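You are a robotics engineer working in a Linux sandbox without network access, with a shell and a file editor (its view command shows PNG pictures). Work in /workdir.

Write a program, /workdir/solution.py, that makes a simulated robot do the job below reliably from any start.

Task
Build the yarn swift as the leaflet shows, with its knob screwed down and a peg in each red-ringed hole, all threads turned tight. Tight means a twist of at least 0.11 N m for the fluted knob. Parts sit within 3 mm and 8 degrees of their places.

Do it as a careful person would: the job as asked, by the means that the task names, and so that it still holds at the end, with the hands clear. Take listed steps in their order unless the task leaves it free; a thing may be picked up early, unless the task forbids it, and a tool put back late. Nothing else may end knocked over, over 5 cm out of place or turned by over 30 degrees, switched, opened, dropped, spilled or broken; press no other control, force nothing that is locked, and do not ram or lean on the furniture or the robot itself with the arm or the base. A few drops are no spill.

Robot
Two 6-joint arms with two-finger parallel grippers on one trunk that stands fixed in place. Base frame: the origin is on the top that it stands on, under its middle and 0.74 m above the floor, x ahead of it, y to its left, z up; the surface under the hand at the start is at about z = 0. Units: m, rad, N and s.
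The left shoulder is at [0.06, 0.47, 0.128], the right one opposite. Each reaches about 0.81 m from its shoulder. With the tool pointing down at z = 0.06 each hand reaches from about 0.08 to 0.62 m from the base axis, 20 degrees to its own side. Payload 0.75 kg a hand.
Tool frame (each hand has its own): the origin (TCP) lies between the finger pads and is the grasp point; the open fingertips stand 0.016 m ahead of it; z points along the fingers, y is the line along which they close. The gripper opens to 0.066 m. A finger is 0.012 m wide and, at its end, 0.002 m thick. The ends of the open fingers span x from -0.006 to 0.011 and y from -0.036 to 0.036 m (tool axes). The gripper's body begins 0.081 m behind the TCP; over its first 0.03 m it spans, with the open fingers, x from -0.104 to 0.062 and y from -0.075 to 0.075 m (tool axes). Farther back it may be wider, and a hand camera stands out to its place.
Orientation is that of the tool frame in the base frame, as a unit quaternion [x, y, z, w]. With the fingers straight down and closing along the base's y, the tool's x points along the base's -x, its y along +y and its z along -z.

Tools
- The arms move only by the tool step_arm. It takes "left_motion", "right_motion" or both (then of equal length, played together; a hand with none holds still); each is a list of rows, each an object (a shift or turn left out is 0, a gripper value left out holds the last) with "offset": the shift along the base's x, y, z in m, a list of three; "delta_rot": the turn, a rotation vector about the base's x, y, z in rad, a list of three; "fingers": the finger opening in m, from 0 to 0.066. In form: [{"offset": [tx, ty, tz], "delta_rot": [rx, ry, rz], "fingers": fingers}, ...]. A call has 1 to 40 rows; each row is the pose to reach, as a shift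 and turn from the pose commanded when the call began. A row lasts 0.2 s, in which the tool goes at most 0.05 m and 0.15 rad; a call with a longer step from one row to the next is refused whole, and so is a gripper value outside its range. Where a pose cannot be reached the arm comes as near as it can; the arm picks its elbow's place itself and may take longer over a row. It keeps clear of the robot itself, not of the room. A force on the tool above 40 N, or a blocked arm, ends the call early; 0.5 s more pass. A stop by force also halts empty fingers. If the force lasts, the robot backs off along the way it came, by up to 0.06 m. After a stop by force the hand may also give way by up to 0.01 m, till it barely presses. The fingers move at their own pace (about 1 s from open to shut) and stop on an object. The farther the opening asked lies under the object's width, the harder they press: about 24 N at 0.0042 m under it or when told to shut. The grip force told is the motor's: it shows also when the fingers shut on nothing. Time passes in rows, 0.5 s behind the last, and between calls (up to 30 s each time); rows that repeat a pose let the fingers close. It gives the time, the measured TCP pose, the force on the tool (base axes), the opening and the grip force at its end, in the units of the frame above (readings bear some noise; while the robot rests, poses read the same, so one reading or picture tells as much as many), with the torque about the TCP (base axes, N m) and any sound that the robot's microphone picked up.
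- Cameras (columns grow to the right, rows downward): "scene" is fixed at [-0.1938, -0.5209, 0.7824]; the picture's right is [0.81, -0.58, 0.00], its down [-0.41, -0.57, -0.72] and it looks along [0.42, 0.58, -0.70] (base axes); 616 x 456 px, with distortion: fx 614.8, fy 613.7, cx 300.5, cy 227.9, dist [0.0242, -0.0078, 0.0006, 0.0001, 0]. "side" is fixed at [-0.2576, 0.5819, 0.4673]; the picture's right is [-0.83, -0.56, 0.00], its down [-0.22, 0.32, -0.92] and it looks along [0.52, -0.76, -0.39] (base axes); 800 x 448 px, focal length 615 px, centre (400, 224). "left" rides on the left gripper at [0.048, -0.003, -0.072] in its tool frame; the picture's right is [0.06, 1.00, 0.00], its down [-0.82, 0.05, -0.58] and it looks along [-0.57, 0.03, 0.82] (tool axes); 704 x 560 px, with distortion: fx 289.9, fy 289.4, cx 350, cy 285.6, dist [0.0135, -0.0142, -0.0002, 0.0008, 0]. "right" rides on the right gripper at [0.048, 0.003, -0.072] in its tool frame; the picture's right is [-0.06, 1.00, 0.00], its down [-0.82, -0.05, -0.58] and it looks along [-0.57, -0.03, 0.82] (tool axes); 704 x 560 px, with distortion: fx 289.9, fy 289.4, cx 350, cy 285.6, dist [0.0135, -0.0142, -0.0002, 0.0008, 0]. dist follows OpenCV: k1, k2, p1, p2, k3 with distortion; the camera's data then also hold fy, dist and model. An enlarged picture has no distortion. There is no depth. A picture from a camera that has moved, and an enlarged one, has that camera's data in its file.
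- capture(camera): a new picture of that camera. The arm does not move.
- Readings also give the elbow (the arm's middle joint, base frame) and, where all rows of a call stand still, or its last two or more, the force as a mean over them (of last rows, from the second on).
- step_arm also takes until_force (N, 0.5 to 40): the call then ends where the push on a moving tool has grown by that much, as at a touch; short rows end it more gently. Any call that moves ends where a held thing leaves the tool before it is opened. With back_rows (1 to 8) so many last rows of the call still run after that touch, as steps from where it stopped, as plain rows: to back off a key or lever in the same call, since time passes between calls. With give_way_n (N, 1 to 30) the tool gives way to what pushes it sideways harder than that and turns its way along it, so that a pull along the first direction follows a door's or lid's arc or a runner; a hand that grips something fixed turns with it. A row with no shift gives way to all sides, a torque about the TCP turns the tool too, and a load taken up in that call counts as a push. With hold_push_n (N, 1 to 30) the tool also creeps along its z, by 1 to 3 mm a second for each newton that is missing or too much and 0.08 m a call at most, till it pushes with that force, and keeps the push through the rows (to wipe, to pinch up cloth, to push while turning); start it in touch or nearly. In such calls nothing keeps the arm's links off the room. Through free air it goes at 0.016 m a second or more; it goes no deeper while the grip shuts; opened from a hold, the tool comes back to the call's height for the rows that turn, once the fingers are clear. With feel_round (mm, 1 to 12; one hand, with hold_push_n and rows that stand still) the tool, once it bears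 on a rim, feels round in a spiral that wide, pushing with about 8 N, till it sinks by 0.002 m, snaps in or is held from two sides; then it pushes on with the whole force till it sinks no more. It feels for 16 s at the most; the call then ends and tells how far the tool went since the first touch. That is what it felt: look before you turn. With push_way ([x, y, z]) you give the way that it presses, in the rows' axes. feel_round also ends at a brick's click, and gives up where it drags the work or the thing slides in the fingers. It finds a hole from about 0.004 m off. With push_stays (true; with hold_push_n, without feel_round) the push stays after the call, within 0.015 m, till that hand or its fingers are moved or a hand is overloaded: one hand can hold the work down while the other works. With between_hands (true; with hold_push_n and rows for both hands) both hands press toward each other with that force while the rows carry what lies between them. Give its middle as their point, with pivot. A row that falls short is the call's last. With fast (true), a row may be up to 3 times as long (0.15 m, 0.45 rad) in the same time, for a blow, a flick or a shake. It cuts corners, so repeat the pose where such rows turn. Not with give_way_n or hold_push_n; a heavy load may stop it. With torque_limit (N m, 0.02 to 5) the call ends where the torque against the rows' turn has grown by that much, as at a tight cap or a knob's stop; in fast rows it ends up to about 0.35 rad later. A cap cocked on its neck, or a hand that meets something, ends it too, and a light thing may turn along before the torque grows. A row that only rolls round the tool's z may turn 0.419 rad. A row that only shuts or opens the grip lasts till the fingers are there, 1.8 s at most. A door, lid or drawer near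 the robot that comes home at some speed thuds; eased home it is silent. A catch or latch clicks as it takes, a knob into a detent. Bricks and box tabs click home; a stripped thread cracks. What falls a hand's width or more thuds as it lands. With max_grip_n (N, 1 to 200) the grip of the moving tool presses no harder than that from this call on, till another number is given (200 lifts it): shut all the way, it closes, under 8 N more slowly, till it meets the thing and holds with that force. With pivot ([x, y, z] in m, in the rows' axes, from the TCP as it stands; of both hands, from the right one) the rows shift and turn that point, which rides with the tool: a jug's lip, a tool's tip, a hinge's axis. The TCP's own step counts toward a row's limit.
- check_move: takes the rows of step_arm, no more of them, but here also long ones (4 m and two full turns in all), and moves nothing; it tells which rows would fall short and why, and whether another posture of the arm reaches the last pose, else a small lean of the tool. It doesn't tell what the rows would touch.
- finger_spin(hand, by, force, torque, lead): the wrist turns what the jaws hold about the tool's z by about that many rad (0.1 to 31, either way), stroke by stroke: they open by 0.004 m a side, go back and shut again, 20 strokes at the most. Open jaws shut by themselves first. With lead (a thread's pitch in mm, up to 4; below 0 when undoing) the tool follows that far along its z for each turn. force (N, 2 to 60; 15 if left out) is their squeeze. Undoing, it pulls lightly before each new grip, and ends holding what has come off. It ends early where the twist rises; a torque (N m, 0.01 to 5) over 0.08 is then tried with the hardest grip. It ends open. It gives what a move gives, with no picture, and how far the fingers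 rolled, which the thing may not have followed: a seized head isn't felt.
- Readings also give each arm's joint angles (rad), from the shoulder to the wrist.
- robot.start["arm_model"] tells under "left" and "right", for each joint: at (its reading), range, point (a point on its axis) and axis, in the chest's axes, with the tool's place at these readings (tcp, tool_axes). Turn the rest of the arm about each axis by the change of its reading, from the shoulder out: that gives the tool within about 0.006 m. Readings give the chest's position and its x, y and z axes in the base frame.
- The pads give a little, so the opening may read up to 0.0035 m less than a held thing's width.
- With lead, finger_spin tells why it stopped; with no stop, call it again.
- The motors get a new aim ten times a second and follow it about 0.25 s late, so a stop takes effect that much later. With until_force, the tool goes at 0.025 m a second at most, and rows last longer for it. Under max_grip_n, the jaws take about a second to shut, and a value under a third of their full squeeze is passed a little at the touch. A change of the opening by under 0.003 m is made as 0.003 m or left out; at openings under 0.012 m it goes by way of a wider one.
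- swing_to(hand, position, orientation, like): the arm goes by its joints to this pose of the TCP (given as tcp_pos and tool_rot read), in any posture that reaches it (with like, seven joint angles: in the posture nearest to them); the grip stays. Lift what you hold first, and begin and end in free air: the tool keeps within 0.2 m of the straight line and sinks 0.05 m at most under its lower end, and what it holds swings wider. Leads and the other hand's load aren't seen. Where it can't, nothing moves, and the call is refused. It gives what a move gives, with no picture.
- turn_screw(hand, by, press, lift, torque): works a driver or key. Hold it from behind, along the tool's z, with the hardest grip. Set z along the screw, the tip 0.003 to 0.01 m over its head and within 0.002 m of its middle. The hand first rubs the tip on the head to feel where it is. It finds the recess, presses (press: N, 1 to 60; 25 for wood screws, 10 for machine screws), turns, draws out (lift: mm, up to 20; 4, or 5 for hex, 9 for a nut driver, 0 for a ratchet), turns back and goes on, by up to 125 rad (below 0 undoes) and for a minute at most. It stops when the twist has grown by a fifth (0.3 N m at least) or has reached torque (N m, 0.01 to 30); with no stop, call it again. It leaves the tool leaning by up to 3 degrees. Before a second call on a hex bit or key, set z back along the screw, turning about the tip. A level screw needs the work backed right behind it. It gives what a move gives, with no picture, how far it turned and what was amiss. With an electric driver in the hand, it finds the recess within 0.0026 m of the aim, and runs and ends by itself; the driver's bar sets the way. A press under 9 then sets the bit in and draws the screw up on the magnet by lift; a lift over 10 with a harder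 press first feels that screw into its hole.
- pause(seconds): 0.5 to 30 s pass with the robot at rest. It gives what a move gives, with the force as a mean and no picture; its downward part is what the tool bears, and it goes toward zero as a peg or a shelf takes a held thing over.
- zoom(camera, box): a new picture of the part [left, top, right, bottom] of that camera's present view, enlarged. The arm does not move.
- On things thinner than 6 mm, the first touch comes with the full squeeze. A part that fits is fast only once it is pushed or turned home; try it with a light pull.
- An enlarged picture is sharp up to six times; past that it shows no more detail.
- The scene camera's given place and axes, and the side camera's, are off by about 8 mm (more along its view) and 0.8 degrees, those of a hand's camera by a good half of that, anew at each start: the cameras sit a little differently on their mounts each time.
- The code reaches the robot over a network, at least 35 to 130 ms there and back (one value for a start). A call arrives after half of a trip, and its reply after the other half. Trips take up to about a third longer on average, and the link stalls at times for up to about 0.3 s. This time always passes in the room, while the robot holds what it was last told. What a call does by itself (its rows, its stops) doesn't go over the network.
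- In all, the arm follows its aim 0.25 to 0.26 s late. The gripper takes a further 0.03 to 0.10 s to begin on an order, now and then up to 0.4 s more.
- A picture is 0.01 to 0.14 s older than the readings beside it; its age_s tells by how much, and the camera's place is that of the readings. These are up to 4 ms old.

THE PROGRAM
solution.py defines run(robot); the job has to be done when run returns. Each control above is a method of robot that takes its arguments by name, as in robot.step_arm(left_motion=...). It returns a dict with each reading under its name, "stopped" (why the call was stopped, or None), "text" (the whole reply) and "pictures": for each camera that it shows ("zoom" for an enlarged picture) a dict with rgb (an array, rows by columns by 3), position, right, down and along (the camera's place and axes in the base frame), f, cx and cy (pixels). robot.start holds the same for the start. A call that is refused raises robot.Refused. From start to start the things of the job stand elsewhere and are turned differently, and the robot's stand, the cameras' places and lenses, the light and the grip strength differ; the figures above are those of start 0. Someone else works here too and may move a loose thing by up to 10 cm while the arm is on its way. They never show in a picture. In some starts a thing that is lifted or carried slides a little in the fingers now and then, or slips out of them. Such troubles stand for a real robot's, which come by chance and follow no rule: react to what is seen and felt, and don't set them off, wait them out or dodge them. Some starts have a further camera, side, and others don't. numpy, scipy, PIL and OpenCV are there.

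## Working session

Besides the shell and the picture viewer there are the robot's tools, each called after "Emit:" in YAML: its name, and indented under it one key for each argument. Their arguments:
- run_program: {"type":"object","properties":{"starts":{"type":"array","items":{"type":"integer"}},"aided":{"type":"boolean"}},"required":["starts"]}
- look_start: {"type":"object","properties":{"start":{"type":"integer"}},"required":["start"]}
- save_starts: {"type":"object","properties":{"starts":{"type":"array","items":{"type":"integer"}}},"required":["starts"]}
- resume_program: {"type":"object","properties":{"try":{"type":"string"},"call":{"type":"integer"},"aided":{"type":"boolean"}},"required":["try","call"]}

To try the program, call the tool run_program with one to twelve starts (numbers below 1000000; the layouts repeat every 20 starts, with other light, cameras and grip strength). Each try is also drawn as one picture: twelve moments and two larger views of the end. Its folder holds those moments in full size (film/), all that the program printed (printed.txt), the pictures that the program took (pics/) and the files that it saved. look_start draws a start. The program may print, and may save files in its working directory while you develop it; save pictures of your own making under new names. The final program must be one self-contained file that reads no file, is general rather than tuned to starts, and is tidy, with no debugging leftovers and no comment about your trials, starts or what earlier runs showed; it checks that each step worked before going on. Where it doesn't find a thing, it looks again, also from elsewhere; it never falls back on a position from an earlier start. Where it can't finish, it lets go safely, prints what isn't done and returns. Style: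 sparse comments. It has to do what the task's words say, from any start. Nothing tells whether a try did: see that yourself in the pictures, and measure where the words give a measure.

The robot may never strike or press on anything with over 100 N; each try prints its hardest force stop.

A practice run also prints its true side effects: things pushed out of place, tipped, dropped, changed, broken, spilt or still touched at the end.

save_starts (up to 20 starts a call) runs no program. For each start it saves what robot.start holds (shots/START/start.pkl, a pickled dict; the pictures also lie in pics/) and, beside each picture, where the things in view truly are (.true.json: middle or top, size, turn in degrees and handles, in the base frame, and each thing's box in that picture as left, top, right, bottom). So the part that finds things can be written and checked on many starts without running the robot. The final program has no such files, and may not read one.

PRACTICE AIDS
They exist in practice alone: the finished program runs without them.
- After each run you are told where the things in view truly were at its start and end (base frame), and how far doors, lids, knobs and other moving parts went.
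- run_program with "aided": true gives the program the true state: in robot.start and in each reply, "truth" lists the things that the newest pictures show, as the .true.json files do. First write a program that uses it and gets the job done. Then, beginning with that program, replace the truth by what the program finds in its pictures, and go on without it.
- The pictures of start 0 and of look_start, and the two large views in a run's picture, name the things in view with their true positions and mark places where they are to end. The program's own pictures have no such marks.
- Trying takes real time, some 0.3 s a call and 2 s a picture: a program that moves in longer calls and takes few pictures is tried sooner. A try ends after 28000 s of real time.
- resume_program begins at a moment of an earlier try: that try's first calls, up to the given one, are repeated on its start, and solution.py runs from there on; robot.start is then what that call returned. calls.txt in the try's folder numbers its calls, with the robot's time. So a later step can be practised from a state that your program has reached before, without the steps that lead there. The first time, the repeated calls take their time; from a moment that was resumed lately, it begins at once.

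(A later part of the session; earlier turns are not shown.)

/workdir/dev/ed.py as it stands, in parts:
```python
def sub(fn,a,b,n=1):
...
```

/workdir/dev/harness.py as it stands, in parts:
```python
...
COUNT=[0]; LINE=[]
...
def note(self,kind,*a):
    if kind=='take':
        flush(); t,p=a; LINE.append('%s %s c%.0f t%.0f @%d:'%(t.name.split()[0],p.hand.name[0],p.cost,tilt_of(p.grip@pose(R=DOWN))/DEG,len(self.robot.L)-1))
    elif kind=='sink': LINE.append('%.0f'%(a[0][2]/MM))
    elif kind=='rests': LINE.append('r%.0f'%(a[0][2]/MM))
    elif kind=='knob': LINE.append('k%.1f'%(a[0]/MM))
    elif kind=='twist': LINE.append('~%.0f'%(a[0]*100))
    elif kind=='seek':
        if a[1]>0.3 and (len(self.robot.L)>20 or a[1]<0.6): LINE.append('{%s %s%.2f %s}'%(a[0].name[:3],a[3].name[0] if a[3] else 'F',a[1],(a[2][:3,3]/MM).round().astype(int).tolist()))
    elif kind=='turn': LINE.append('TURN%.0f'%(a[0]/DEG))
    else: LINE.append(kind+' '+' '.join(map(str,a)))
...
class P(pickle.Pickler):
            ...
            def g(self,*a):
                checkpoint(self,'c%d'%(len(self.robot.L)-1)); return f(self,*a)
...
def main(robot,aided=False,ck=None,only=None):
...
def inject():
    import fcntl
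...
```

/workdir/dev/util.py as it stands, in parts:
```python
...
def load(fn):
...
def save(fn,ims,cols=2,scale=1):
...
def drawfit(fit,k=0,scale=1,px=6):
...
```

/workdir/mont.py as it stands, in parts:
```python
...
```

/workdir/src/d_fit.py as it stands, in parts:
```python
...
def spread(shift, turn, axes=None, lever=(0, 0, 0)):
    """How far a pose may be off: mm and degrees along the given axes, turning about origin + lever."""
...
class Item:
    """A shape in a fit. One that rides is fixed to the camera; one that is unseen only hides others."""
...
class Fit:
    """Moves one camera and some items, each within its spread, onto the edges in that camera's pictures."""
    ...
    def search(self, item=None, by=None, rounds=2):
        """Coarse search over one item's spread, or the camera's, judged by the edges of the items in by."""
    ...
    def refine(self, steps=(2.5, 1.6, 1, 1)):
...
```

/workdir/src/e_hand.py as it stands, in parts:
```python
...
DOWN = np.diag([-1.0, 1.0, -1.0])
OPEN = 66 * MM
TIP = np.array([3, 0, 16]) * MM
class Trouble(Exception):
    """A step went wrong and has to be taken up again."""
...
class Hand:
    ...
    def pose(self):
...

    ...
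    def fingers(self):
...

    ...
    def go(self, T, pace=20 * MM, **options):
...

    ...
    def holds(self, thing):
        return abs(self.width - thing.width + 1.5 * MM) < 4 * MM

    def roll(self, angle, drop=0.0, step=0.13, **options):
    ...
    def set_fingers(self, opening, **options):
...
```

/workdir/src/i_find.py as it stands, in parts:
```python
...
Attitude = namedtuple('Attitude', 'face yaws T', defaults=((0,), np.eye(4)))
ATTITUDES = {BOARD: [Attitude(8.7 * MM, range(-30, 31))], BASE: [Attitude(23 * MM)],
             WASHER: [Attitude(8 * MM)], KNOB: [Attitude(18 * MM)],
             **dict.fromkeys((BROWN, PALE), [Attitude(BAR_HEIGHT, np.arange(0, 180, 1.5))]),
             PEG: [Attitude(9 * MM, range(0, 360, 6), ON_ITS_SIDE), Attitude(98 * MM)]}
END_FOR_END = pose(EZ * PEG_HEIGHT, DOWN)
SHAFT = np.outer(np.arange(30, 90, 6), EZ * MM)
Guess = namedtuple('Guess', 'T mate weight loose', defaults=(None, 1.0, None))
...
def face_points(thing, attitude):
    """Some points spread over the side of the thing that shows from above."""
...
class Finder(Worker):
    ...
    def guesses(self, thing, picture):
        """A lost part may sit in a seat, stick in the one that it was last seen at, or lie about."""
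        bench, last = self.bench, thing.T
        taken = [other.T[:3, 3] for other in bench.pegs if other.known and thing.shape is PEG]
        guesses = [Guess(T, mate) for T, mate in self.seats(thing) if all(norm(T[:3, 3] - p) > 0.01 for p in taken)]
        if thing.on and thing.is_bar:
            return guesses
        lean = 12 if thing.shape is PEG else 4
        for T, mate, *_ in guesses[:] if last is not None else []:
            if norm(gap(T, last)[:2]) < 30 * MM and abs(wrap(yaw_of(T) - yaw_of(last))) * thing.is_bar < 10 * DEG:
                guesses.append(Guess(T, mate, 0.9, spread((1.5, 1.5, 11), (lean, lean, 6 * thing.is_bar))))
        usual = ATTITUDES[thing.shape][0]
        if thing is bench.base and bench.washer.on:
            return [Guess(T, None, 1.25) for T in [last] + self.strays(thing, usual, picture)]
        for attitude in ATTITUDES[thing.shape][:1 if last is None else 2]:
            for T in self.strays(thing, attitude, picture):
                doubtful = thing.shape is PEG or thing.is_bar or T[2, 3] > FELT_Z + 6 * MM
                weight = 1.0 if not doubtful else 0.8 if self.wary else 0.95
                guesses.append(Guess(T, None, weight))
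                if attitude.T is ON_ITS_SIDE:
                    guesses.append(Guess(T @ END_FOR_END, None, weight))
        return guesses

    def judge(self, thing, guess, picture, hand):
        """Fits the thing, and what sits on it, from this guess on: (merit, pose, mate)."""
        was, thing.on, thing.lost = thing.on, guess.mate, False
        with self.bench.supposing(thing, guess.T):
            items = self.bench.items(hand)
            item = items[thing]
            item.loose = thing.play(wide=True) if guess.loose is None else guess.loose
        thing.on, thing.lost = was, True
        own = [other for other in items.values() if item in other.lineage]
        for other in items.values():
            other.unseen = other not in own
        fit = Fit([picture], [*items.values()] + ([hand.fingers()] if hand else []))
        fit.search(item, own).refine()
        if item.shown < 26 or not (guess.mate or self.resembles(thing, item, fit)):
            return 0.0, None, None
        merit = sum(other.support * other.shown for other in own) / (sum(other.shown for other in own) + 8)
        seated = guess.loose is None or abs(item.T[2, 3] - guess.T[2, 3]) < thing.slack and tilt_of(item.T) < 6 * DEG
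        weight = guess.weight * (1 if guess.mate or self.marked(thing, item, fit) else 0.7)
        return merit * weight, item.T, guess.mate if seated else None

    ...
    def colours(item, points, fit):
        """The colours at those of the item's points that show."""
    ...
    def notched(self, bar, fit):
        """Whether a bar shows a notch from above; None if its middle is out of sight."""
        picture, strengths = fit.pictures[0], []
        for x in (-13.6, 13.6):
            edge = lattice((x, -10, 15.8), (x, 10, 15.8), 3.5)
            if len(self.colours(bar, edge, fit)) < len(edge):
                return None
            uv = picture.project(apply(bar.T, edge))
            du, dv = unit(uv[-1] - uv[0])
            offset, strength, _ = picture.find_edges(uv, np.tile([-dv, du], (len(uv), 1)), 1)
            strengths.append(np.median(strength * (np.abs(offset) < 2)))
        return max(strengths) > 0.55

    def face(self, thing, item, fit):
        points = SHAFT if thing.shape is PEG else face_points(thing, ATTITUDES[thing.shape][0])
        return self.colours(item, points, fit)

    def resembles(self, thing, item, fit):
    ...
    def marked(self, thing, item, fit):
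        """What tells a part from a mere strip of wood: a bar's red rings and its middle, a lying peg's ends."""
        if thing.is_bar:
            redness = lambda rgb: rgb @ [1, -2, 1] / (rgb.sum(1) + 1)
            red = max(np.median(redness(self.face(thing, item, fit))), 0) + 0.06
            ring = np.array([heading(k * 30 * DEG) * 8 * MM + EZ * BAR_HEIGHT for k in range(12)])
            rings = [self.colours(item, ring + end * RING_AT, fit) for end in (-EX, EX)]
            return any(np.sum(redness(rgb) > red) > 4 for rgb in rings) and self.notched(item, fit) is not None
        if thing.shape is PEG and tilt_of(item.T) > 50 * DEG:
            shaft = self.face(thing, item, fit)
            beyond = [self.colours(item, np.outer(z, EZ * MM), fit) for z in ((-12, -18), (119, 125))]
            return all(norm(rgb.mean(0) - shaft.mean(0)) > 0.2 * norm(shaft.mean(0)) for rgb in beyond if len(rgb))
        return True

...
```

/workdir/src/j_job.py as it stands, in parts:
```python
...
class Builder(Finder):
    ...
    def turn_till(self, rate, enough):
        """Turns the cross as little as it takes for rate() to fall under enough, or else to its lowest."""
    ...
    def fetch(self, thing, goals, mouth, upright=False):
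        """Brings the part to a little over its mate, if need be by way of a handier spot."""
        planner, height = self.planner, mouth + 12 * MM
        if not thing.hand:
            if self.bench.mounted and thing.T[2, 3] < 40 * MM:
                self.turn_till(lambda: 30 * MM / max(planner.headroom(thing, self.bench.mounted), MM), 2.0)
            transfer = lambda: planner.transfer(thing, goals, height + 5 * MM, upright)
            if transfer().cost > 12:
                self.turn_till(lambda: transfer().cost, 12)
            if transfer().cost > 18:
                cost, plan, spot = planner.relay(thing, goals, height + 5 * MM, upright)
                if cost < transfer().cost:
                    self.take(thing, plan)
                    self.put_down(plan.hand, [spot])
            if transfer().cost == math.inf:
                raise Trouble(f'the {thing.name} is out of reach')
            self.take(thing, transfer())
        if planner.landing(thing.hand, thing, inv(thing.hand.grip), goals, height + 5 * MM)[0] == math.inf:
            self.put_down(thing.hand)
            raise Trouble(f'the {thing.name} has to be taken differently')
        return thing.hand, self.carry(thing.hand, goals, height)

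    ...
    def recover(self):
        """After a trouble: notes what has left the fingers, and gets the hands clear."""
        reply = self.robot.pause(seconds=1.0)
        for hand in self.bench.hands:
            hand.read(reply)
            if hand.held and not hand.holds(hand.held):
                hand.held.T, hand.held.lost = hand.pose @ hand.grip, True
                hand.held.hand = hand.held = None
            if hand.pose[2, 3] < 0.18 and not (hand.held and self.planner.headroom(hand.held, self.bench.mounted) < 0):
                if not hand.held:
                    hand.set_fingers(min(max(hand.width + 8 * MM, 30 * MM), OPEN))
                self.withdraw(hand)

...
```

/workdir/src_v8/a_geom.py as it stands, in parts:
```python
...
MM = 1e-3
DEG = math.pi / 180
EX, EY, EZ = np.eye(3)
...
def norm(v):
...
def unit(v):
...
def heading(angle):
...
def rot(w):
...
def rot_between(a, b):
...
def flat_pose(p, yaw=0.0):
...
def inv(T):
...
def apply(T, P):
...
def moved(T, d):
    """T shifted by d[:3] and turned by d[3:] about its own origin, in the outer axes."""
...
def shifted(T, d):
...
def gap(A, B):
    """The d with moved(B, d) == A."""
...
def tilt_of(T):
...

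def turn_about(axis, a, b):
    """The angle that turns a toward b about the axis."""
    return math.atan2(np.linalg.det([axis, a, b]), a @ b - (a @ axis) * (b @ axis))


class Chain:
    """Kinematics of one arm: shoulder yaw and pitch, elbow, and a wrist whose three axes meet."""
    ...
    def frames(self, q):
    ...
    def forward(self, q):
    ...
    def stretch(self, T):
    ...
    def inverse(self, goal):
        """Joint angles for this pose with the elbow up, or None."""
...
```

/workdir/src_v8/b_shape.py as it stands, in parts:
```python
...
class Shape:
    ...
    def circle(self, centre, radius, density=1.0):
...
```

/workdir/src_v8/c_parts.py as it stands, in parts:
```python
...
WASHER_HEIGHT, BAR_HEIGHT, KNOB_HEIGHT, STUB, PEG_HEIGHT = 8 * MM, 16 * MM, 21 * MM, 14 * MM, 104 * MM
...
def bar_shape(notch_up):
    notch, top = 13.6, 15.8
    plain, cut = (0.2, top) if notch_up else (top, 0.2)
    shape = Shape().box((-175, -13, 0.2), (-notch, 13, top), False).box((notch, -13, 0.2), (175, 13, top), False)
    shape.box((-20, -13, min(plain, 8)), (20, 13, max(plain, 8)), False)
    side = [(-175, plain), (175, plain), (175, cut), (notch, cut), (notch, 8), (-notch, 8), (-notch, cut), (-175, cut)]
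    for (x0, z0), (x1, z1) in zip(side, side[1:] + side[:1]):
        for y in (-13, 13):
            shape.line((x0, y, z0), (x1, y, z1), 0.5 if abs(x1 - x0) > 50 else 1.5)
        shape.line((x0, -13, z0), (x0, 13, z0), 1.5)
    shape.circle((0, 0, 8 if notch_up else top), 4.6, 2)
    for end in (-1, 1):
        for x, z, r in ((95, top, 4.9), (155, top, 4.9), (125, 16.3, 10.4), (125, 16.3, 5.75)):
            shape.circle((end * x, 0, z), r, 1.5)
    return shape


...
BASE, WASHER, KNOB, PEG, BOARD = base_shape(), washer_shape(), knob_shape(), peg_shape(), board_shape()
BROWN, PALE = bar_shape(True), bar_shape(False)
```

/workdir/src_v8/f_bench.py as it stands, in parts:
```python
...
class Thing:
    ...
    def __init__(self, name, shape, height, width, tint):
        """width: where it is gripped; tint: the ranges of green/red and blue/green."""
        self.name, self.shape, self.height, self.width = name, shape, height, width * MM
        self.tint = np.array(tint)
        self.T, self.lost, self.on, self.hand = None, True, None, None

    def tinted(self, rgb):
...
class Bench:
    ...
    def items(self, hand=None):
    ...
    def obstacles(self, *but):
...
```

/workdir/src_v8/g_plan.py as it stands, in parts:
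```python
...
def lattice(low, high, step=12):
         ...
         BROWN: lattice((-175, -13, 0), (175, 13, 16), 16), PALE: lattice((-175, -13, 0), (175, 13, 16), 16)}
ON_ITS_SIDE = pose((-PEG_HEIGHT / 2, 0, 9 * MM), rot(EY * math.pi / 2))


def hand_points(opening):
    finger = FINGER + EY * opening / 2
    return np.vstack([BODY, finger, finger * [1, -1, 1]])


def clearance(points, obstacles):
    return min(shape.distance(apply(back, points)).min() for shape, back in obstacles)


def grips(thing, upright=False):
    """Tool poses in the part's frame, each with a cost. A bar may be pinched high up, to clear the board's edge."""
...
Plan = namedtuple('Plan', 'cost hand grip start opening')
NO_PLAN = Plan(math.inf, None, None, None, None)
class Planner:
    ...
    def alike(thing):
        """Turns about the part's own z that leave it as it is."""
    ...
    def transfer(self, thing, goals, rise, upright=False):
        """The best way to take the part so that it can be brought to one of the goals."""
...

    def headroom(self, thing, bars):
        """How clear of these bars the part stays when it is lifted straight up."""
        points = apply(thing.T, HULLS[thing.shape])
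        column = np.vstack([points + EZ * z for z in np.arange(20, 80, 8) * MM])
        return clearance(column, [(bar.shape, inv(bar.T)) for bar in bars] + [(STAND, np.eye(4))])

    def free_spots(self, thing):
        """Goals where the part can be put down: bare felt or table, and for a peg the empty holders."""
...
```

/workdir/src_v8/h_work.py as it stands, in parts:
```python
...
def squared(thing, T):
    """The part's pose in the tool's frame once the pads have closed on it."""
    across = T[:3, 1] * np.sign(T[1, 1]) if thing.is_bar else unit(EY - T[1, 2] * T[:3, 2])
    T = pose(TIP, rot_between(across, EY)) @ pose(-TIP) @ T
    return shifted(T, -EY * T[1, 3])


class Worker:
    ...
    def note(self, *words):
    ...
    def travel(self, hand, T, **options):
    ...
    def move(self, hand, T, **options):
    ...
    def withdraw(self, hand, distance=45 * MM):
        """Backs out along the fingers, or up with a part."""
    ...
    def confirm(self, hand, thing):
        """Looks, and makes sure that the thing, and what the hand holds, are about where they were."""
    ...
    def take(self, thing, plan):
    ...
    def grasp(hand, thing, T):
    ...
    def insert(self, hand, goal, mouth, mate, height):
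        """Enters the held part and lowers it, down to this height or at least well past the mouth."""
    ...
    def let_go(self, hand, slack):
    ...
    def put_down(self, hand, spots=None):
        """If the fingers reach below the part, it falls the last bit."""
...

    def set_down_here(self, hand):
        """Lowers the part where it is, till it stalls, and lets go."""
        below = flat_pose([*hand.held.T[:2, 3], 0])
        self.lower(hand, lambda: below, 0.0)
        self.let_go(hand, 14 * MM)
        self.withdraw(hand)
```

View /tmp/m.png

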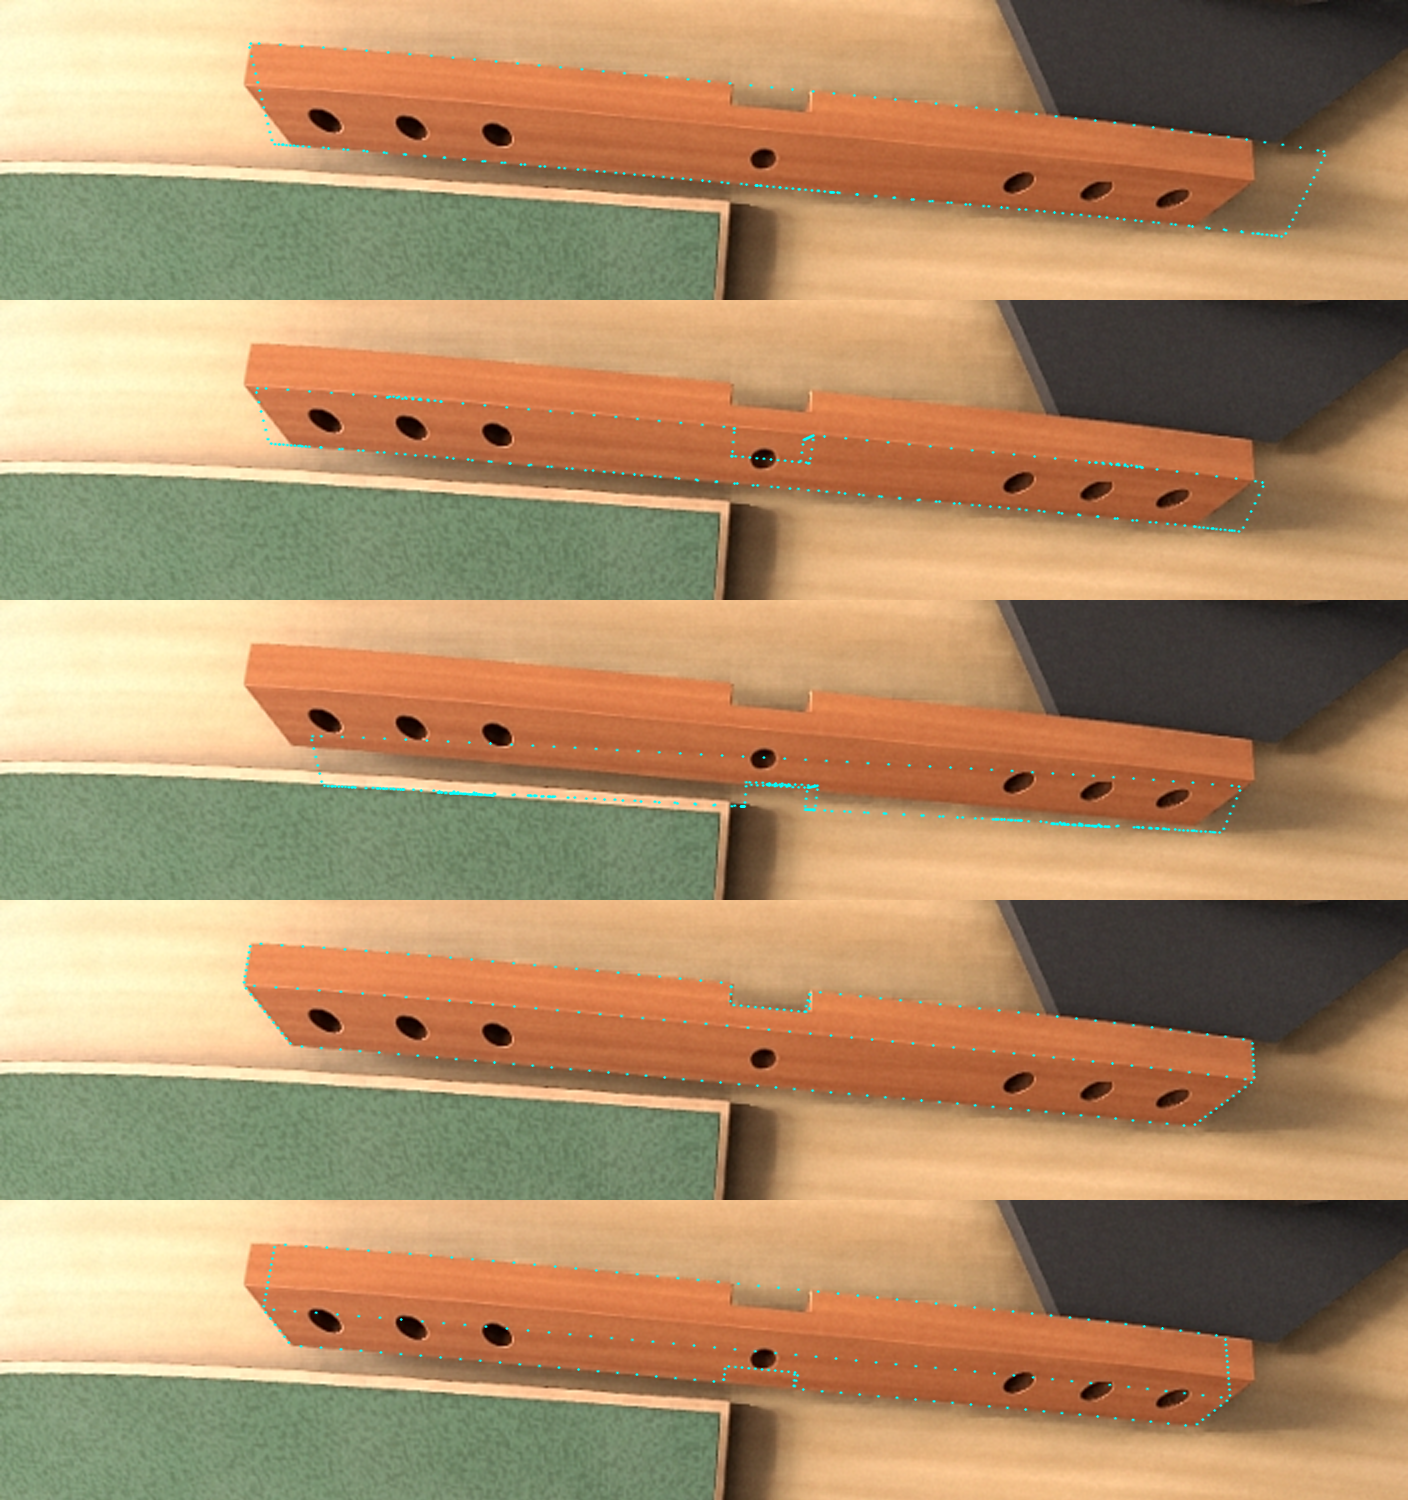

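```bash
cd /workdir && ls runs/060_start3014/pics | grep "left.png" | tr '\n' ' '; python - <<'E'
from PIL import Image
for f in ('03_132s','04_218s','11_1430s'):
    im=Image.open(f'runs/060_start3014/film/{f}.png'); print(im.size)
E
python mont.py /tmp/m.png 3 0.75 runs/060_start3014/film/03_132s.png runs/060_start3014/film/04_218s.png runs/060_start3014/film/11_1430s.png runs/060_start3014/pics/173_left.png runs/060_start3014/pics/257_left.png runs/060_start3014/pics/254_zoom.png
```

```text
000_left.png 012_left.png 014_left.png 028_left.png 030_left.png 035_left.png 038_left.png 044_left.png 046_left.png 049_left.png 051_left.png 054_left.png 057_left.png 060_left.png 062_left.png 067_left.png 073_left.png 082_left.png 084_left.png 087_left.png 089_left.png 092_left.png 094_left.png 097_left.png 099_left.png 102_left.png 104_left.png 126_left.png 128_left.png 131_left.png 133_left.png 135_left.png 138_left.png 140_left.png 142_left.png 145_left.png 147_left.png 173_left.png 175_left.png 177_left.png 179_left.png 182_left.png 184_left.png 186_left.png 189_left.png 191_left.png 193_left.png 213_left.png 216_left.png 218_left.png 220_left.png 222_left.png 224_left.png 227_left.png 229_left.png 231_left.png 233_left.png 257_left.png 260_left.png 262_left.png 264_left.png 266_left.png 268_left.png 270_left.png 273_left.png 275_left.png 277_left.png 296_left.png 298_left.png 301_left.png 303_left.png 305_left.png 307_left.png 309_left.png 311_left.png 313_left.png 316_left.png 339_left.png 341_left.png 343_left.png 345_left.png 348_left.png 350_left.png 352_left.png 354_left.png 356_left.png 358_left.png 377_left.png 379_left.png 381_left.png 383_left.png 385_left.png 388_left.png 390_left.png 392_left.png 394_left.png 396_left.png 419_left.png 421_left.png 423_left.png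 425_left.png 427_left.png 429_left.png 432_left.png 434_left.png 436_left.png 438_left.png 457_left.png 459_left.png 461_left.png 463_left.png 465_left.png 467_left.png 469_left.png 471_left.png 473_left.png 475_left.png (640, 400)
(640, 400)
(640, 400)
```

View /tmp/m.png

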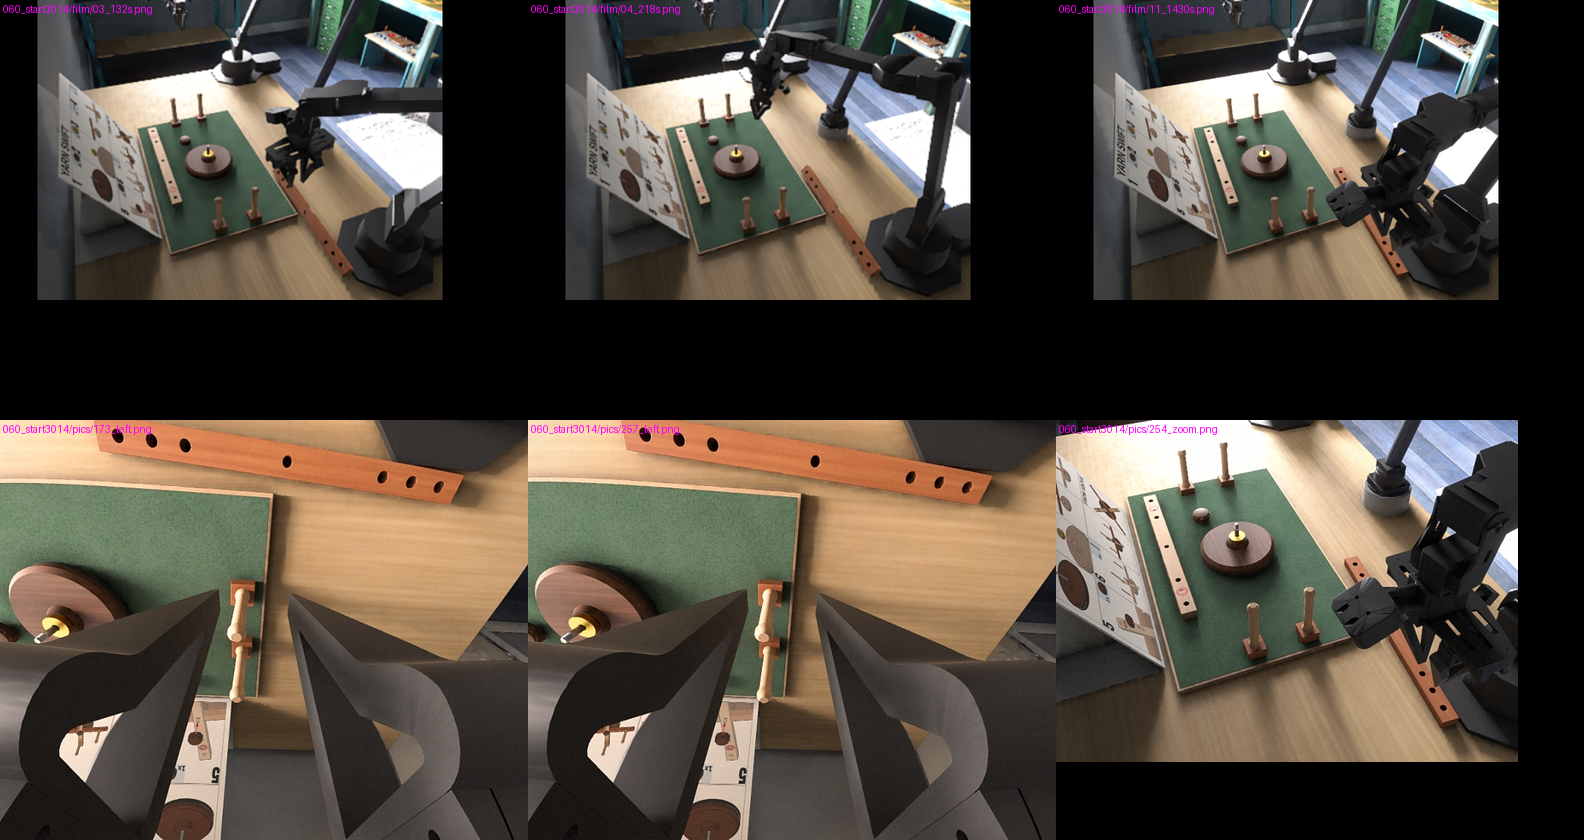

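```bash
cd /workdir && cp -r src src_v9 && cat dev/ed.py && cat > /tmp/k.py <<'E'
import sys; sys.path[:0]=['/workdir/dev']
from util import *
from j_job import *
np.set_printoptions(precision=2,suppress=True,linewidth=200)
d=pickle.load(open('/workdir/shots/0/start.pkl','rb'))
for name,side in (('left',1),('right',-1)):
    ch=Chain(d['arm_model'][name],np.array(d['chest position']))
    for x in (0.21,0.29):
      for yaw in (0,math.pi):
        print(name,x,yaw)
        for y,a in ((0,0),(0,30),(0,45),(0,60),(0,90),(0.1,90),(0.1,45),(0.1,0)):
            T=pose([x,side*y,0.2],rot(-EX*side*a*DEG)@rot(EZ*yaw)@DOWN)
            q=ch.inverse(T); print('  ',y,a,q,'%.3f'%ch.stretch(T),'%.4f'%norm(gap(ch.forward(q),T)), 'elbow',ch.frames(q)[1][2])
    break
E
python /tmp/k.py
```

```text
def sub(fn,a,b,n=1):
    fn='/workdir/'+fn; s=open(fn).read(); assert s.count(a)>=1,(fn,a); open(fn,'w').write(s.replace(a,b) if n==0 else s.replace(a,b,n))
def cut(fn,start,end,new):
    fn='/workdir/'+fn; s=open(fn).read(); a=s.index(start); b=s.index(end,a) if end else len(s); open(fn,'w').write(s[:a]+new+s[b:])
left 0.21 0
   0 0 [1.26 0.5  0.95 0.   1.69 1.26] 0.563 0.0000 elbow [0.12 0.28 0.36]
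   0 30 [1.19 0.15 1.57 0.23 0.95 1.09] 0.468 0.0000 elbow [0.1  0.37 0.42]
   0 45 [1.14 0.05 1.81 0.53 0.62 0.81] 0.419 0.0000 elbow [0.09 0.4  0.43]
   0 60 [1.1  0.01 2.01 1.27 0.42 0.08] 0.374 0.0000 elbow [0.09 0.42 0.43]
   0 90 [ 1.06  0.14  2.24  2.49  0.92 -1.14] 0.317 0.0000 elbow [0.11 0.38 0.42]
   0.1 90 [ 0.85 -0.08  2.53  2.29  1.08 -1.07] 0.238 0.0000 elbow [0.08 0.44 0.43]
   0.1 45 [ 0.99 -0.24  2.12  0.67  0.68  0.58] 0.347 0.0000 elbow [0.05 0.48 0.43]
   0.1 0 [1.19 0.14 1.49 0.   1.51 1.18] 0.483 0.0000 elbow [0.1  0.38 0.42]
left 0.21 3.141592653589793
   0 0 [ 1.26  0.5   0.95 -0.    1.69 -1.88] 0.563 0.0000 elbow [0.12 0.28 0.36]
   0 30 [ 1.19  0.15  1.57  0.23  0.95 -2.05] 0.468 0.0000 elbow [0.1  0.37 0.42]
   0 45 [ 1.14  0.05  1.81  0.53  0.62 -2.33] 0.419 0.0000 elbow [0.09 0.4  0.43]
   0 60 [ 1.1   0.01  2.01  1.27  0.42 -3.06] 0.374 0.0000 elbow [0.09 0.42 0.43]
   0 90 [1.06 0.14 2.24 2.49 0.92 2.  ] 0.317 0.0000 elbow [0.11 0.38 0.42]
   0.1 90 [ 0.85 -0.08  2.53  2.29  1.07  2.07] 0.238 0.0000 elbow [0.08 0.44 0.43]
   0.1 45 [ 0.99 -0.24  2.12  0.67  0.67 -2.56] 0.347 0.0000 elbow [0.05 0.48 0.43]
   0.1 0 [ 1.19  0.14  1.49 -0.    1.51 -1.96] 0.483 0.0000 elbow [0.1  0.38 0.42]
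left 0.29 0
   0 0 [1.12 0.66 0.66 0.   1.81 1.12] 0.589 0.0000 elbow [0.16 0.26 0.33]
   0 30 [1.01 0.27 1.4  0.31 1.04 0.91] 0.500 0.0000 elbow [0.13 0.35 0.4 ]
   0 45 [0.96 0.17 1.64 0.64 0.75 0.61] 0.454 0.0000 elbow [0.12 0.38 0.41]
   0 60 [0.91 0.14 1.84 1.22 0.6  0.04] 0.413 0.0000 elbow [0.12 0.39 0.42]
   0 90 [ 0.87  0.26  2.06  2.24  0.98 -0.96] 0.362 0.0000 elbow [0.15 0.37 0.4 ]
   0.1 90 [ 0.64  0.08  2.32  2.07  1.16 -0.94] 0.295 0.0000 elbow [0.13 0.42 0.42]
   0.1 45 [ 0.78 -0.07  1.95  0.76  0.81  0.37] 0.388 0.0000 elbow [0.09 0.44 0.43]
   0.1 0 [1.01 0.26 1.32 0.   1.56 1.01] 0.513 0.0000 elbow [0.13 0.35 0.4 ]
left 0.29 3.141592653589793
   0 0 [ 1.12  0.66  0.66 -0.    1.81 -2.03] 0.589 0.0000 elbow [0.16 0.26 0.33]
   0 30 [ 1.01  0.27  1.4   0.31  1.04 -2.23] 0.500 0.0000 elbow [0.13 0.35 0.4 ]
   0 45 [ 0.96  0.17  1.64  0.64  0.75 -2.53] 0.454 0.0000 elbow [0.12 0.38 0.41]
   0 60 [ 0.91  0.14  1.84  1.22  0.6  -3.1 ] 0.413 0.0000 elbow [0.12 0.39 0.42]
   0 90 [0.87 0.26 2.06 2.24 0.98 2.18] 0.362 0.0000 elbow [0.15 0.37 0.4 ]
   0.1 90 [0.64 0.08 2.32 2.07 1.16 2.2 ] 0.295 0.0000 elbow [0.13 0.42 0.42]
   0.1 45 [ 0.78 -0.07  1.95  0.76  0.81 -2.77] 0.388 0.0000 elbow [0.09 0.44 0.43]
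   0.1 0 [ 1.01  0.26  1.32 -0.    1.56 -2.13] 0.513 0.0000 elbow [0.13 0.35 0.4 ]
```

```bash
cd /workdir && python - <<'E'
import sys; sys.path.insert(0,'dev')
from ed import *
sub('src/a_geom.py','''def turn_about(axis''','''def quarters(T):
    return round(tilt_of(T) / (90 * DEG))


def turn_about(axis''')
sub('src/c_parts.py','''    shape.circle((0, 0, 8 if notch_up else top), 4.6, 2)
    for end in (-1, 1):
        for x, z, r in ((95, top, 4.9), (155, top, 4.9), (125, 16.3, 10.4), (125, 16.3, 5.75)):
''','''    shape.circle((0, 0, 8), 4.6, 2).circle((0, 0, plain), 4.6, 2)
    for end in (-1, 1):
        for x, z, r in ((95, top, 4.9), (155, top, 4.9), (125, 16.3, 10.4), (125, 16.3, 5.75),
                        (95, 0.2, 4.9), (125, 0.2, 4.9), (155, 0.2, 4.9)):
''')
sub('src/e_hand.py','''        return abs(self.width - thing.width + 1.5 * MM) < 4 * MM
''','''        widths = [thing.width] + [thing.height] * (thing.is_bar and thing.fell)
        return any(abs(self.width - width + 1.5 * MM) < 4 * MM for width in widths)
''')
sub('src/f_bench.py','''        self.T, self.lost, self.on, self.hand = None, True, None, None
''','''        self.T, self.lost, self.on, self.hand, self.fell = None, True, None, None, False
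''')
sub('src/g_plan.py','''ON_ITS_SIDE = pose((-PEG_HEIGHT / 2, 0, 9 * MM), rot(EY * math.pi / 2))
''','''ON_ITS_SIDE = pose((-PEG_HEIGHT / 2, 0, 9 * MM), rot(EY * math.pi / 2))


def rolled_bar(middle, roll):
    """The pose of a bar that lies along x."""
    return pose(middle, rot(EX * roll)) @ pose(-EZ * BAR_HEIGHT / 2)


def bar_grip(shift, roll=0.0, lean=0.0):
    """The tool's pose, in the bar's frame, that comes from above when the bar is rolled so far."""
    R = rot(EY * lean * np.sign(shift)) @ DOWN
    return inv(rolled_bar((0, 0, 0), roll)) @ pose([shift, 0, -5 * MM * (1 - lean)] - R @ TIP, R)
''')
sub('src/g_plan.py','''    def headroom(self''','''    def salvage(self, bar):
        """The best way to take a tumbled bar so that the hand can roll its ringed face toward the other hand."""
        best, opening = NO_PLAN, bar.width + 18 * MM
        for hand, turn, shift, lean in product(self.bench.hands, self.alike(bar), (-34, 34), (0, 20)):
            grip = bar_grip(shift * MM, hand.side * quarters(bar.T) * 90 * DEG, lean * DEG)
            cost, _ = self.best(hand, [(bar.T @ turn @ grip, lean / 10)], opening, self.bench.obstacles(bar), 50 * MM)
            best = Plan(cost, hand, grip, bar.T @ turn, opening) if cost < best.cost else best
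        return best

    def headroom(self''')
sub('src/h_work.py','''    across = T[:3, 1] * np.sign(T[1, 1]) if thing.is_bar else unit(EY - T[1, 2] * T[:3, 2])
    T = pose(TIP, rot_between(across, EY)) @ pose(-TIP) @ T
    return shifted(T, -EY * T[1, 3])
''','''    across = max(T[:3, 1:3].T, key=lambda axis: abs(axis[1])) if thing.is_bar else unit(EY - T[1, 2] * T[:3, 2])
    T = pose(TIP, rot_between(across * np.sign(across[1]), EY)) @ pose(-TIP) @ T
    return shifted(T, -EY * apply(T, EZ * thing.height / 2)[1])
''')
sub('src/h_work.py','''    def set_down_here(self''','''    def hand_over(self, giver, first, last):
        """The held bar, rolled by first under its hand, passes to the other one and is rolled by last under that."""
        bar, taker = giver.held, next(hand for hand in self.bench.hands if hand is not giver)
        grip = bar_grip(-38 * MM * np.sign(inv(giver.grip)[0, 3]), last)
        aloft = lambda roll, side: rolled_bar((0.27, 0.12 * side, 0.2), roll)
        rests = {giver: aloft(first, giver.side) @ inv(giver.grip), taker: aloft(last, taker.side) @ grip}
        self.travel(giver, rests[giver])
        self.move(taker, rests[taker], fingers=OPEN)
        try:
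            giver.go(aloft((first + last) / 2, 0) @ inv(giver.grip), 5 * MM)
            seen = giver.pose @ giver.grip
            for back in np.array([70, 30, 0, 0]) * MM:
                taker.go(moved(taker.aimed, gap(seen @ grip @ pose(-EZ * back), taker.pose)), 3 * MM)
                item = Item(bar.shape, seen, spread(3 + back * 100, 1 + back * 30))
                fit = Fit([taker.picture()], [item, giver.fingers(), taker.fingers()]).search(item).refine()
                self.note('sight', fit, gap(item.T, seen), gap(taker.pose, item.T @ grip))
                if not item.found:
                    raise Trouble(f'the {bar.name} does not show between the hands')
                seen = item.T
            taker.set_fingers(0.0)
            if not taker.holds(bar):
                raise Trouble(f'the fingers have missed the {bar.name}')
            hold = inv(taker.pose) @ seen
            self.let_go(giver, OPEN)
            self.grasp(taker, bar, taker.pose @ hold)
        finally:
            for hand in sorted(rests, key=lambda hand: bool(hand.held)):
                if not hand.held:
                    hand.set_fingers(OPEN)
                    self.withdraw(hand)
                hand.go(rests[hand], 4 * MM)
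            bar.T = bar.hand.pose @ bar.hand.grip
        self.confirm(taker, bar)

    def turn_over(self, bar):
        """Rights a bar that has fallen on its edge or its face."""
        if not bar.hand:
            plan = self.planner.salvage(bar)
            if plan.hand is None:
                raise Trouble(f'the {bar.name} is out of reach')
            self.take(bar, plan)
        self.hand_over(bar.hand, bar.hand.side * quarters(bar.T) * 90 * DEG, 0.0)

    def set_down_here(self''')
sub('src/i_find.py','''ATTITUDES = {BOARD''','''TUMBLED = [Attitude(face * MM, np.arange(0, 180, 1.5), rolled_bar(EZ * face * MM / 2, k * 90 * DEG))
           for k, face in enumerate((16, 26, 16))]
ATTITUDES = {BOARD''')
sub('src/i_find.py','''             **dict.fromkeys((BROWN, PALE), [Attitude(BAR_HEIGHT, np.arange(0, 180, 1.5))]),
''','''             BROWN: TUMBLED, PALE: TUMBLED,
''')
sub('src/i_find.py','''END_FOR_END = pose(EZ * PEG_HEIGHT, DOWN)
''','')
sub('src/i_find.py','''        for attitude in ATTITUDES[thing.shape][:1 if last is None else 2]:
''','''        for attitude in ATTITUDES[thing.shape][:3 if thing.fell else 1 if last is None or thing.is_bar else 2]:
''')
sub('src/i_find.py','''                if attitude.T is ON_ITS_SIDE:
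                    guesses.append(Guess(T @ END_FOR_END, None, weight))
''','''                if quarters(attitude.T) == 1:
                    guesses.append(Guess(T @ pose(EZ * thing.height, DOWN), None, weight))
''')
sub('src/i_find.py','''        weight = guess.weight * (1 if guess.mate or self.marked(thing, item, fit) else 0.7)
''','''        doubt = 0 if thing.is_bar and quarters(item.T) else 0.7
        weight = guess.weight * (1 if guess.mate or self.marked(thing, item, fit) else doubt)
''')
sub('src/i_find.py','''        """Whether a bar shows a notch from above; None if its middle is out of sight."""
        picture, strengths = fit.pictures[0], []
        for x in (-13.6, 13.6):
            edge = lattice((x, -10, 15.8), (x, 10, 15.8), 3.5)
''','''        """Whether a bar has its notch in the ringed face; None if its middle is out of sight."""
        picture, strengths, k = fit.pictures[0], [], quarters(bar.T)
        low, high = (((-10, 15.8), (10, 15.8)), ((13, 10), (13, 14)), ((-10, 0.2), (10, 0.2)))[k]
        for x in (-13.6, 13.6):
            edge = lattice((x, *low), (x, *high), 3.5)
''')
sub('src/i_find.py','''        return max(strengths) > 0.55
''','''        return (max(strengths) > 0.55) != (k == 2)
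''')
sub('src/i_find.py','''        points = SHAFT if thing.shape is PEG else face_points(thing, ATTITUDES[thing.shape][0])
        return self.colours(item, points, fit)
''','''        attitude = ATTITUDES[thing.shape][quarters(item.T) * thing.is_bar]
        points = SHAFT if thing.shape is PEG else apply(inv(attitude.T), face_points(thing, attitude))
        return self.colours(item, points, fit)
''')
sub('src/i_find.py','''            redness = lambda rgb: rgb @ [1, -2, 1] / (rgb.sum(1) + 1)
''','''            redness, k = lambda rgb: rgb @ [1, -2, 1] / (rgb.sum(1) + 1), quarters(item.T)
''')
sub('src/i_find.py','''            ring = np.array([heading(k * 30 * DEG) * 8 * MM + EZ * BAR_HEIGHT for k in range(12)])
''','''            ring = np.array([heading(n * 30 * DEG) * 8 * MM + EZ * BAR_HEIGHT * (k < 2) for n in range(12)])
''')
sub('src/i_find.py','''            return any(np.sum(redness(rgb) > red) > 4 for rgb in rings) and self.notched(item, fit) is not None
''','''            ringed = any(np.sum(redness(rgb) > red) > 4 for rgb in rings)
            return (k == 1 or ringed == (k == 0)) and self.notched(item, fit) is not None
''')
sub('src/j_job.py','''        if not thing.hand:
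            if self.bench.mounted and thing.T[2, 3] < 40 * MM:
                self.turn_till(lambda: 30 * MM / max(planner.headroom(thing, self.bench.mounted), MM), 2.0)
''','''        if not thing.hand and self.bench.mounted and thing.T[2, 3] < 40 * MM:
            self.turn_till(lambda: 30 * MM / max(planner.headroom(thing, self.bench.mounted), MM), 2.0)
        if thing.is_bar and thing.lying:
            self.turn_over(thing)
        if not thing.hand:
''')
sub('src/j_job.py','''                hand.held.T, hand.held.lost = hand.pose @ hand.grip, True
''','''                hand.held.T, hand.held.lost, hand.held.fell = hand.pose @ hand.grip, True, True
''')
sub('dev/harness.py',"""    elif kind=='turn':""","""    elif kind=='sight':
        COUNT[0]+=1; Image.fromarray(drawfit(a[0])).save('look%03d.jpg'%COUNT[0],quality=85); it=a[0].items[0]
        f=lambda g:'%s%s'%((g[:3]/MM).round().astype(int).tolist(),(g[3:]/DEG).round().astype(int).tolist())
        LINE.append('(sight L%d %.2f/%d d%s e%s)'%(COUNT[0],it.support,it.shown,f(a[1]),f(a[2])))
    elif kind=='turn':""")
E
grep -n "END_FOR_END\|ON_ITS_SIDE" src/*.py; python -c "
import sys; sys.path[:0]=['src']
import j_job"; cat /tmp/inject.txt 2>/dev/null | head
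```

```text
src/g_plan.py:21:ON_ITS_SIDE = pose((-PEG_HEIGHT / 2, 0, 9 * MM), rot(EY * math.pi / 2))
src/g_plan.py:165:            attitude, yaws = ON_ITS_SIDE, (130, 180, 230) * thing.lying
src/i_find.py:12:             PEG: [Attitude(9 * MM, range(0, 360, 6), ON_ITS_SIDE), Attitude(98 * MM)]}
src/i_find.py:121:        return poses[:16 if attitude.T is ON_ITS_SIDE else 8]
```

```bash
cd /workdir && cat >> dev/harness.py <<'E'
def tumble(name,k,stop=True):
    old=Builder.fetch; seen=[]
    def fetch(s,t,*a,**kw):
        if t.name.startswith(name) and not seen:
            seen.append(1); t.fell=True; home=t.T
            s.take(t,s.planner.transfer(t,[(lambda:home,0)],0.03))
            L=-t.hand.side*k*90*DEG
            s.hand_over(t.hand,0,L)
            att=rolled_bar(EZ*(13 if k==1 else 8)*MM,L)
            spots=[(lambda f=f,z=z: f()@flat_pose((0,0,0),z)@att,c) for f,c in s.planner.free_spots(t)[::3] for z in (0,math.pi)]
            s.put_down(t.hand,spots); t.lost=True
            raise Trouble('tumbled')
        return old(s,t,*a,**kw)
    Builder.fetch=fetch
    if stop:
        n='fit_'+name; f=getattr(Builder,n)
        def g(s): f(s); raise SystemExit
        setattr(Builder,n,g)
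E
cat > solution.py <<'E'
import sys; sys.path[:0]=['/workdir/src','/workdir/dev']
from harness import *
def run(robot): inject(); main(robot)
E
printf "tumble('brown',2)\ntumble('brown',1)\n" > /tmp/inject.txt
```

```text
(no output)
```

Emit:
run_program:
  starts: [0,1]

```text
start 0: the program ran to its end; ended at 349 s after 148 calls; force stops 0; side effects: none; picture: runs/061_start0/film.png
truly, at the start (base frame, m): swift base middle [0.25, 0.0, 0.044], turned -90.0 degrees; thick bearing washer middle [0.247, 0.104, 0.013], turned 97.0 degrees; brown swift arm middle [0.135, 0.0, 0.017], turned -90.0 degrees; pale swift arm middle [0.36, -0.042, 0.017], turned 93.0 degrees; skein peg middle [0.295, -0.23, 0.063], turned -90.0 degrees; skein peg middle [0.295, 0.23, 0.063], turned -90.0 degrees; skein peg middle [0.205, -0.23, 0.063], turned -90.0 degrees; skein peg middle [0.205, 0.23, 0.063], turned -90.0 degrees; fluted knob middle [0.285, -0.157, 0.02], turned 104.0 degrees; green felt board middle [0.26, 0.0, 0.013], turned -90.0 degrees; swift leaflet middle [0.53, 0.0, 0.133], turned -90.0 degrees
truly, at the end (base frame, m): swift base middle [0.25, 0.0, 0.044], turned -90.0 degrees; thick bearing washer middle [0.249, 0.0, 0.047], turned 112.0 degrees; brown swift arm middle [0.25, 0.0, 0.059], turned -104.0 degrees; pale swift arm middle [0.36, -0.042, 0.017], turned 93.0 degrees; skein peg middle [0.295, -0.23, 0.063], turned -90.0 degrees; skein peg middle [0.295, 0.23, 0.063], turned -90.0 degrees; skein peg middle [0.205, -0.23, 0.063], turned -90.0 degrees; skein peg middle [0.205, 0.23, 0.063], turned -90.0 degrees; fluted knob middle [0.285, -0.157, 0.02], turned 104.0 degrees; green felt board middle [0.26,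 0.0, 0.013], turned -90.0 degrees; swift leaflet middle [0.53, 0.0, 0.133], turned -90.0 degrees
inject: tumble('brown',1)
washer l c4 t0 @20: 33 22 11 5 1 r-0 r-0
brown r c1 t10 @48: (sight L21 0.97/173 d[0, -1, -2][-1, 0, 0] e[2, 52, 48][1, 0, 0]) (sight L22 0.98/320 d[0, 0, -1][0, 0, 0] e[-3, 22, 24][0, 0, 0]) (sight L23 0.92/363 d[0, 0, 0][0, 0, 0] e[2, -2, 2][0, -1, 0]) (sight L24 0.90/283 d[0, 0, 0][0, 0, 0] e[-1, 0, -2][1, 0, 0]) 15 3 0 ![tumbled L29] {bro l0.77 [131, 57, 22]}
brown r c0 t90 @95: (sight L34 0.88/298 d[1, 0, -4][0, 0, 0] e[1, 51, 49][0, 0, 0]) (sight L35 0.92/404 d[0, 0, 0][0, 0, 0] e[-1, 21, 24][0, 0, 0]) (sight L36 0.93/551 d[0, 0, 0][0, 0, 0] e[-1, -1, 0][0, -1, 0]) (sight L37 0.93/549 d[0, 0, 0][0, 0, 0] e[-1, 0, 0][0, 0, 0]) 27 22 19 17 r-0 r-0
left: 7 calls 149

start 1: the program ran to its end; ended at 377 s after 167 calls; force stops 0; side effects: none; picture: runs/061_start1/film.png
truly, at the start (base frame, m): swift base middle [0.35, 0.05, 0.044], turned -90.0 degrees; thick bearing washer middle [0.367, 0.236, 0.013], turned 152.0 degrees; brown swift arm middle [0.206, 0.037, 0.017], turned -102.0 degrees; pale swift arm middle [0.475, 0.05, 0.017], turned -90.0 degrees; skein peg middle [0.395, -0.18, 0.063], turned -90.0 degrees; skein peg middle [0.395, 0.28, 0.063], turned -90.0 degrees; skein peg middle [0.305, -0.18, 0.063], turned -90.0 degrees; skein peg middle [0.305, 0.28, 0.063], turned -90.0 degrees; fluted knob middle [0.411, -0.11, 0.02], turned 135.0 degrees; green felt board middle [0.36, 0.05, 0.013], turned -90.0 degrees; swift leaflet middle [0.63, 0.05, 0.133], turned -90.0 degrees
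truly, at the end (base frame, m): swift base middle [0.35, 0.05, 0.044], turned -90.0 degrees; thick bearing washer middle [0.35, 0.051, 0.047], turned 37.0 degrees; brown swift arm middle [0.35, 0.051, 0.059], turned -91.0 degrees; pale swift arm middle [0.475, 0.05, 0.017], turned -90.0 degrees; skein peg middle [0.395, -0.18, 0.063], turned -90.0 degrees; skein peg middle [0.395, 0.28, 0.063], turned -90.0 degrees; skein peg middle [0.305, -0.18, 0.063], turned -90.0 degrees; skein peg middle [0.305, 0.28, 0.063], turned -90.0 degrees; fluted knob middle [0.411, -0.11, 0.02], turned 135.0 degrees; green felt board middle [0.36, 0.05, 0.013], turned -90.0 degrees; swift leaflet middle [0.63, 0.05, 0.133], turned -90.0 degrees
inject: tumble('brown',2)
washer l c6 t10 @21: 33 21 9 4 1 r-0 r0
brown r c0 t0 @50: (sight L21 0.88/186 d[-2, 0, 1][-1, 0, 1] e[1, 70, -4][1, 0, -1]) (sight L22 0.95/266 d[-1, 1, -1][0, 0, 0] e[2, 29, 1][0, 0, 0]) (sight L23 0.94/308 d[0, 0, -1][0, 0, 0] e[0, 0, 0][0, 0, 0]) (sight L24 0.96/308 d[0, 0, 0][0, 0, 0] e[1, -1, 1][0, 0, 0]) 14 3 0 ![tumbled L29] {bro l0.76 [205, 23, 25]}
brown l c0 t180 @95: (sight L34 0.94/280 d[0, -1, -3][0, 0, -1] e[1, -70, 0][0, 0, 1]) (sight L35 0.89/339 d[0, 0, -1][0, 0, 0] e[0, -30, 1][0, 0, 0]) (sight L36 0.85/397 d[-1, 0, 0][0, 0, 0] e[0, 0, 0][0, 0, 0]) (sight L37 0.87/399 d[0, 0, 0][0, 0, 0] e[0, 1, 2][0, 0, 0]) 17 4 0 ![the brown bar has to be taken differently L42]
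brown l c3 t0 @139: 27 24 18 17 r-0 r-0
left: 7 calls 168
```

```bash
cd /workdir && cat solution.py && python mont.py /tmp/m.png 3 0.7 runs/061_start0/look034.jpg runs/061_start0/look037.jpg runs/061_start0/look030.jpg runs/061_start1/look034.jpg runs/061_start1/look037.jpg runs/061_start1/look030.jpg
```

```text
import sys; sys.path[:0]=['/workdir/src','/workdir/dev']
from harness import *
def run(robot): inject(); main(robot)
```

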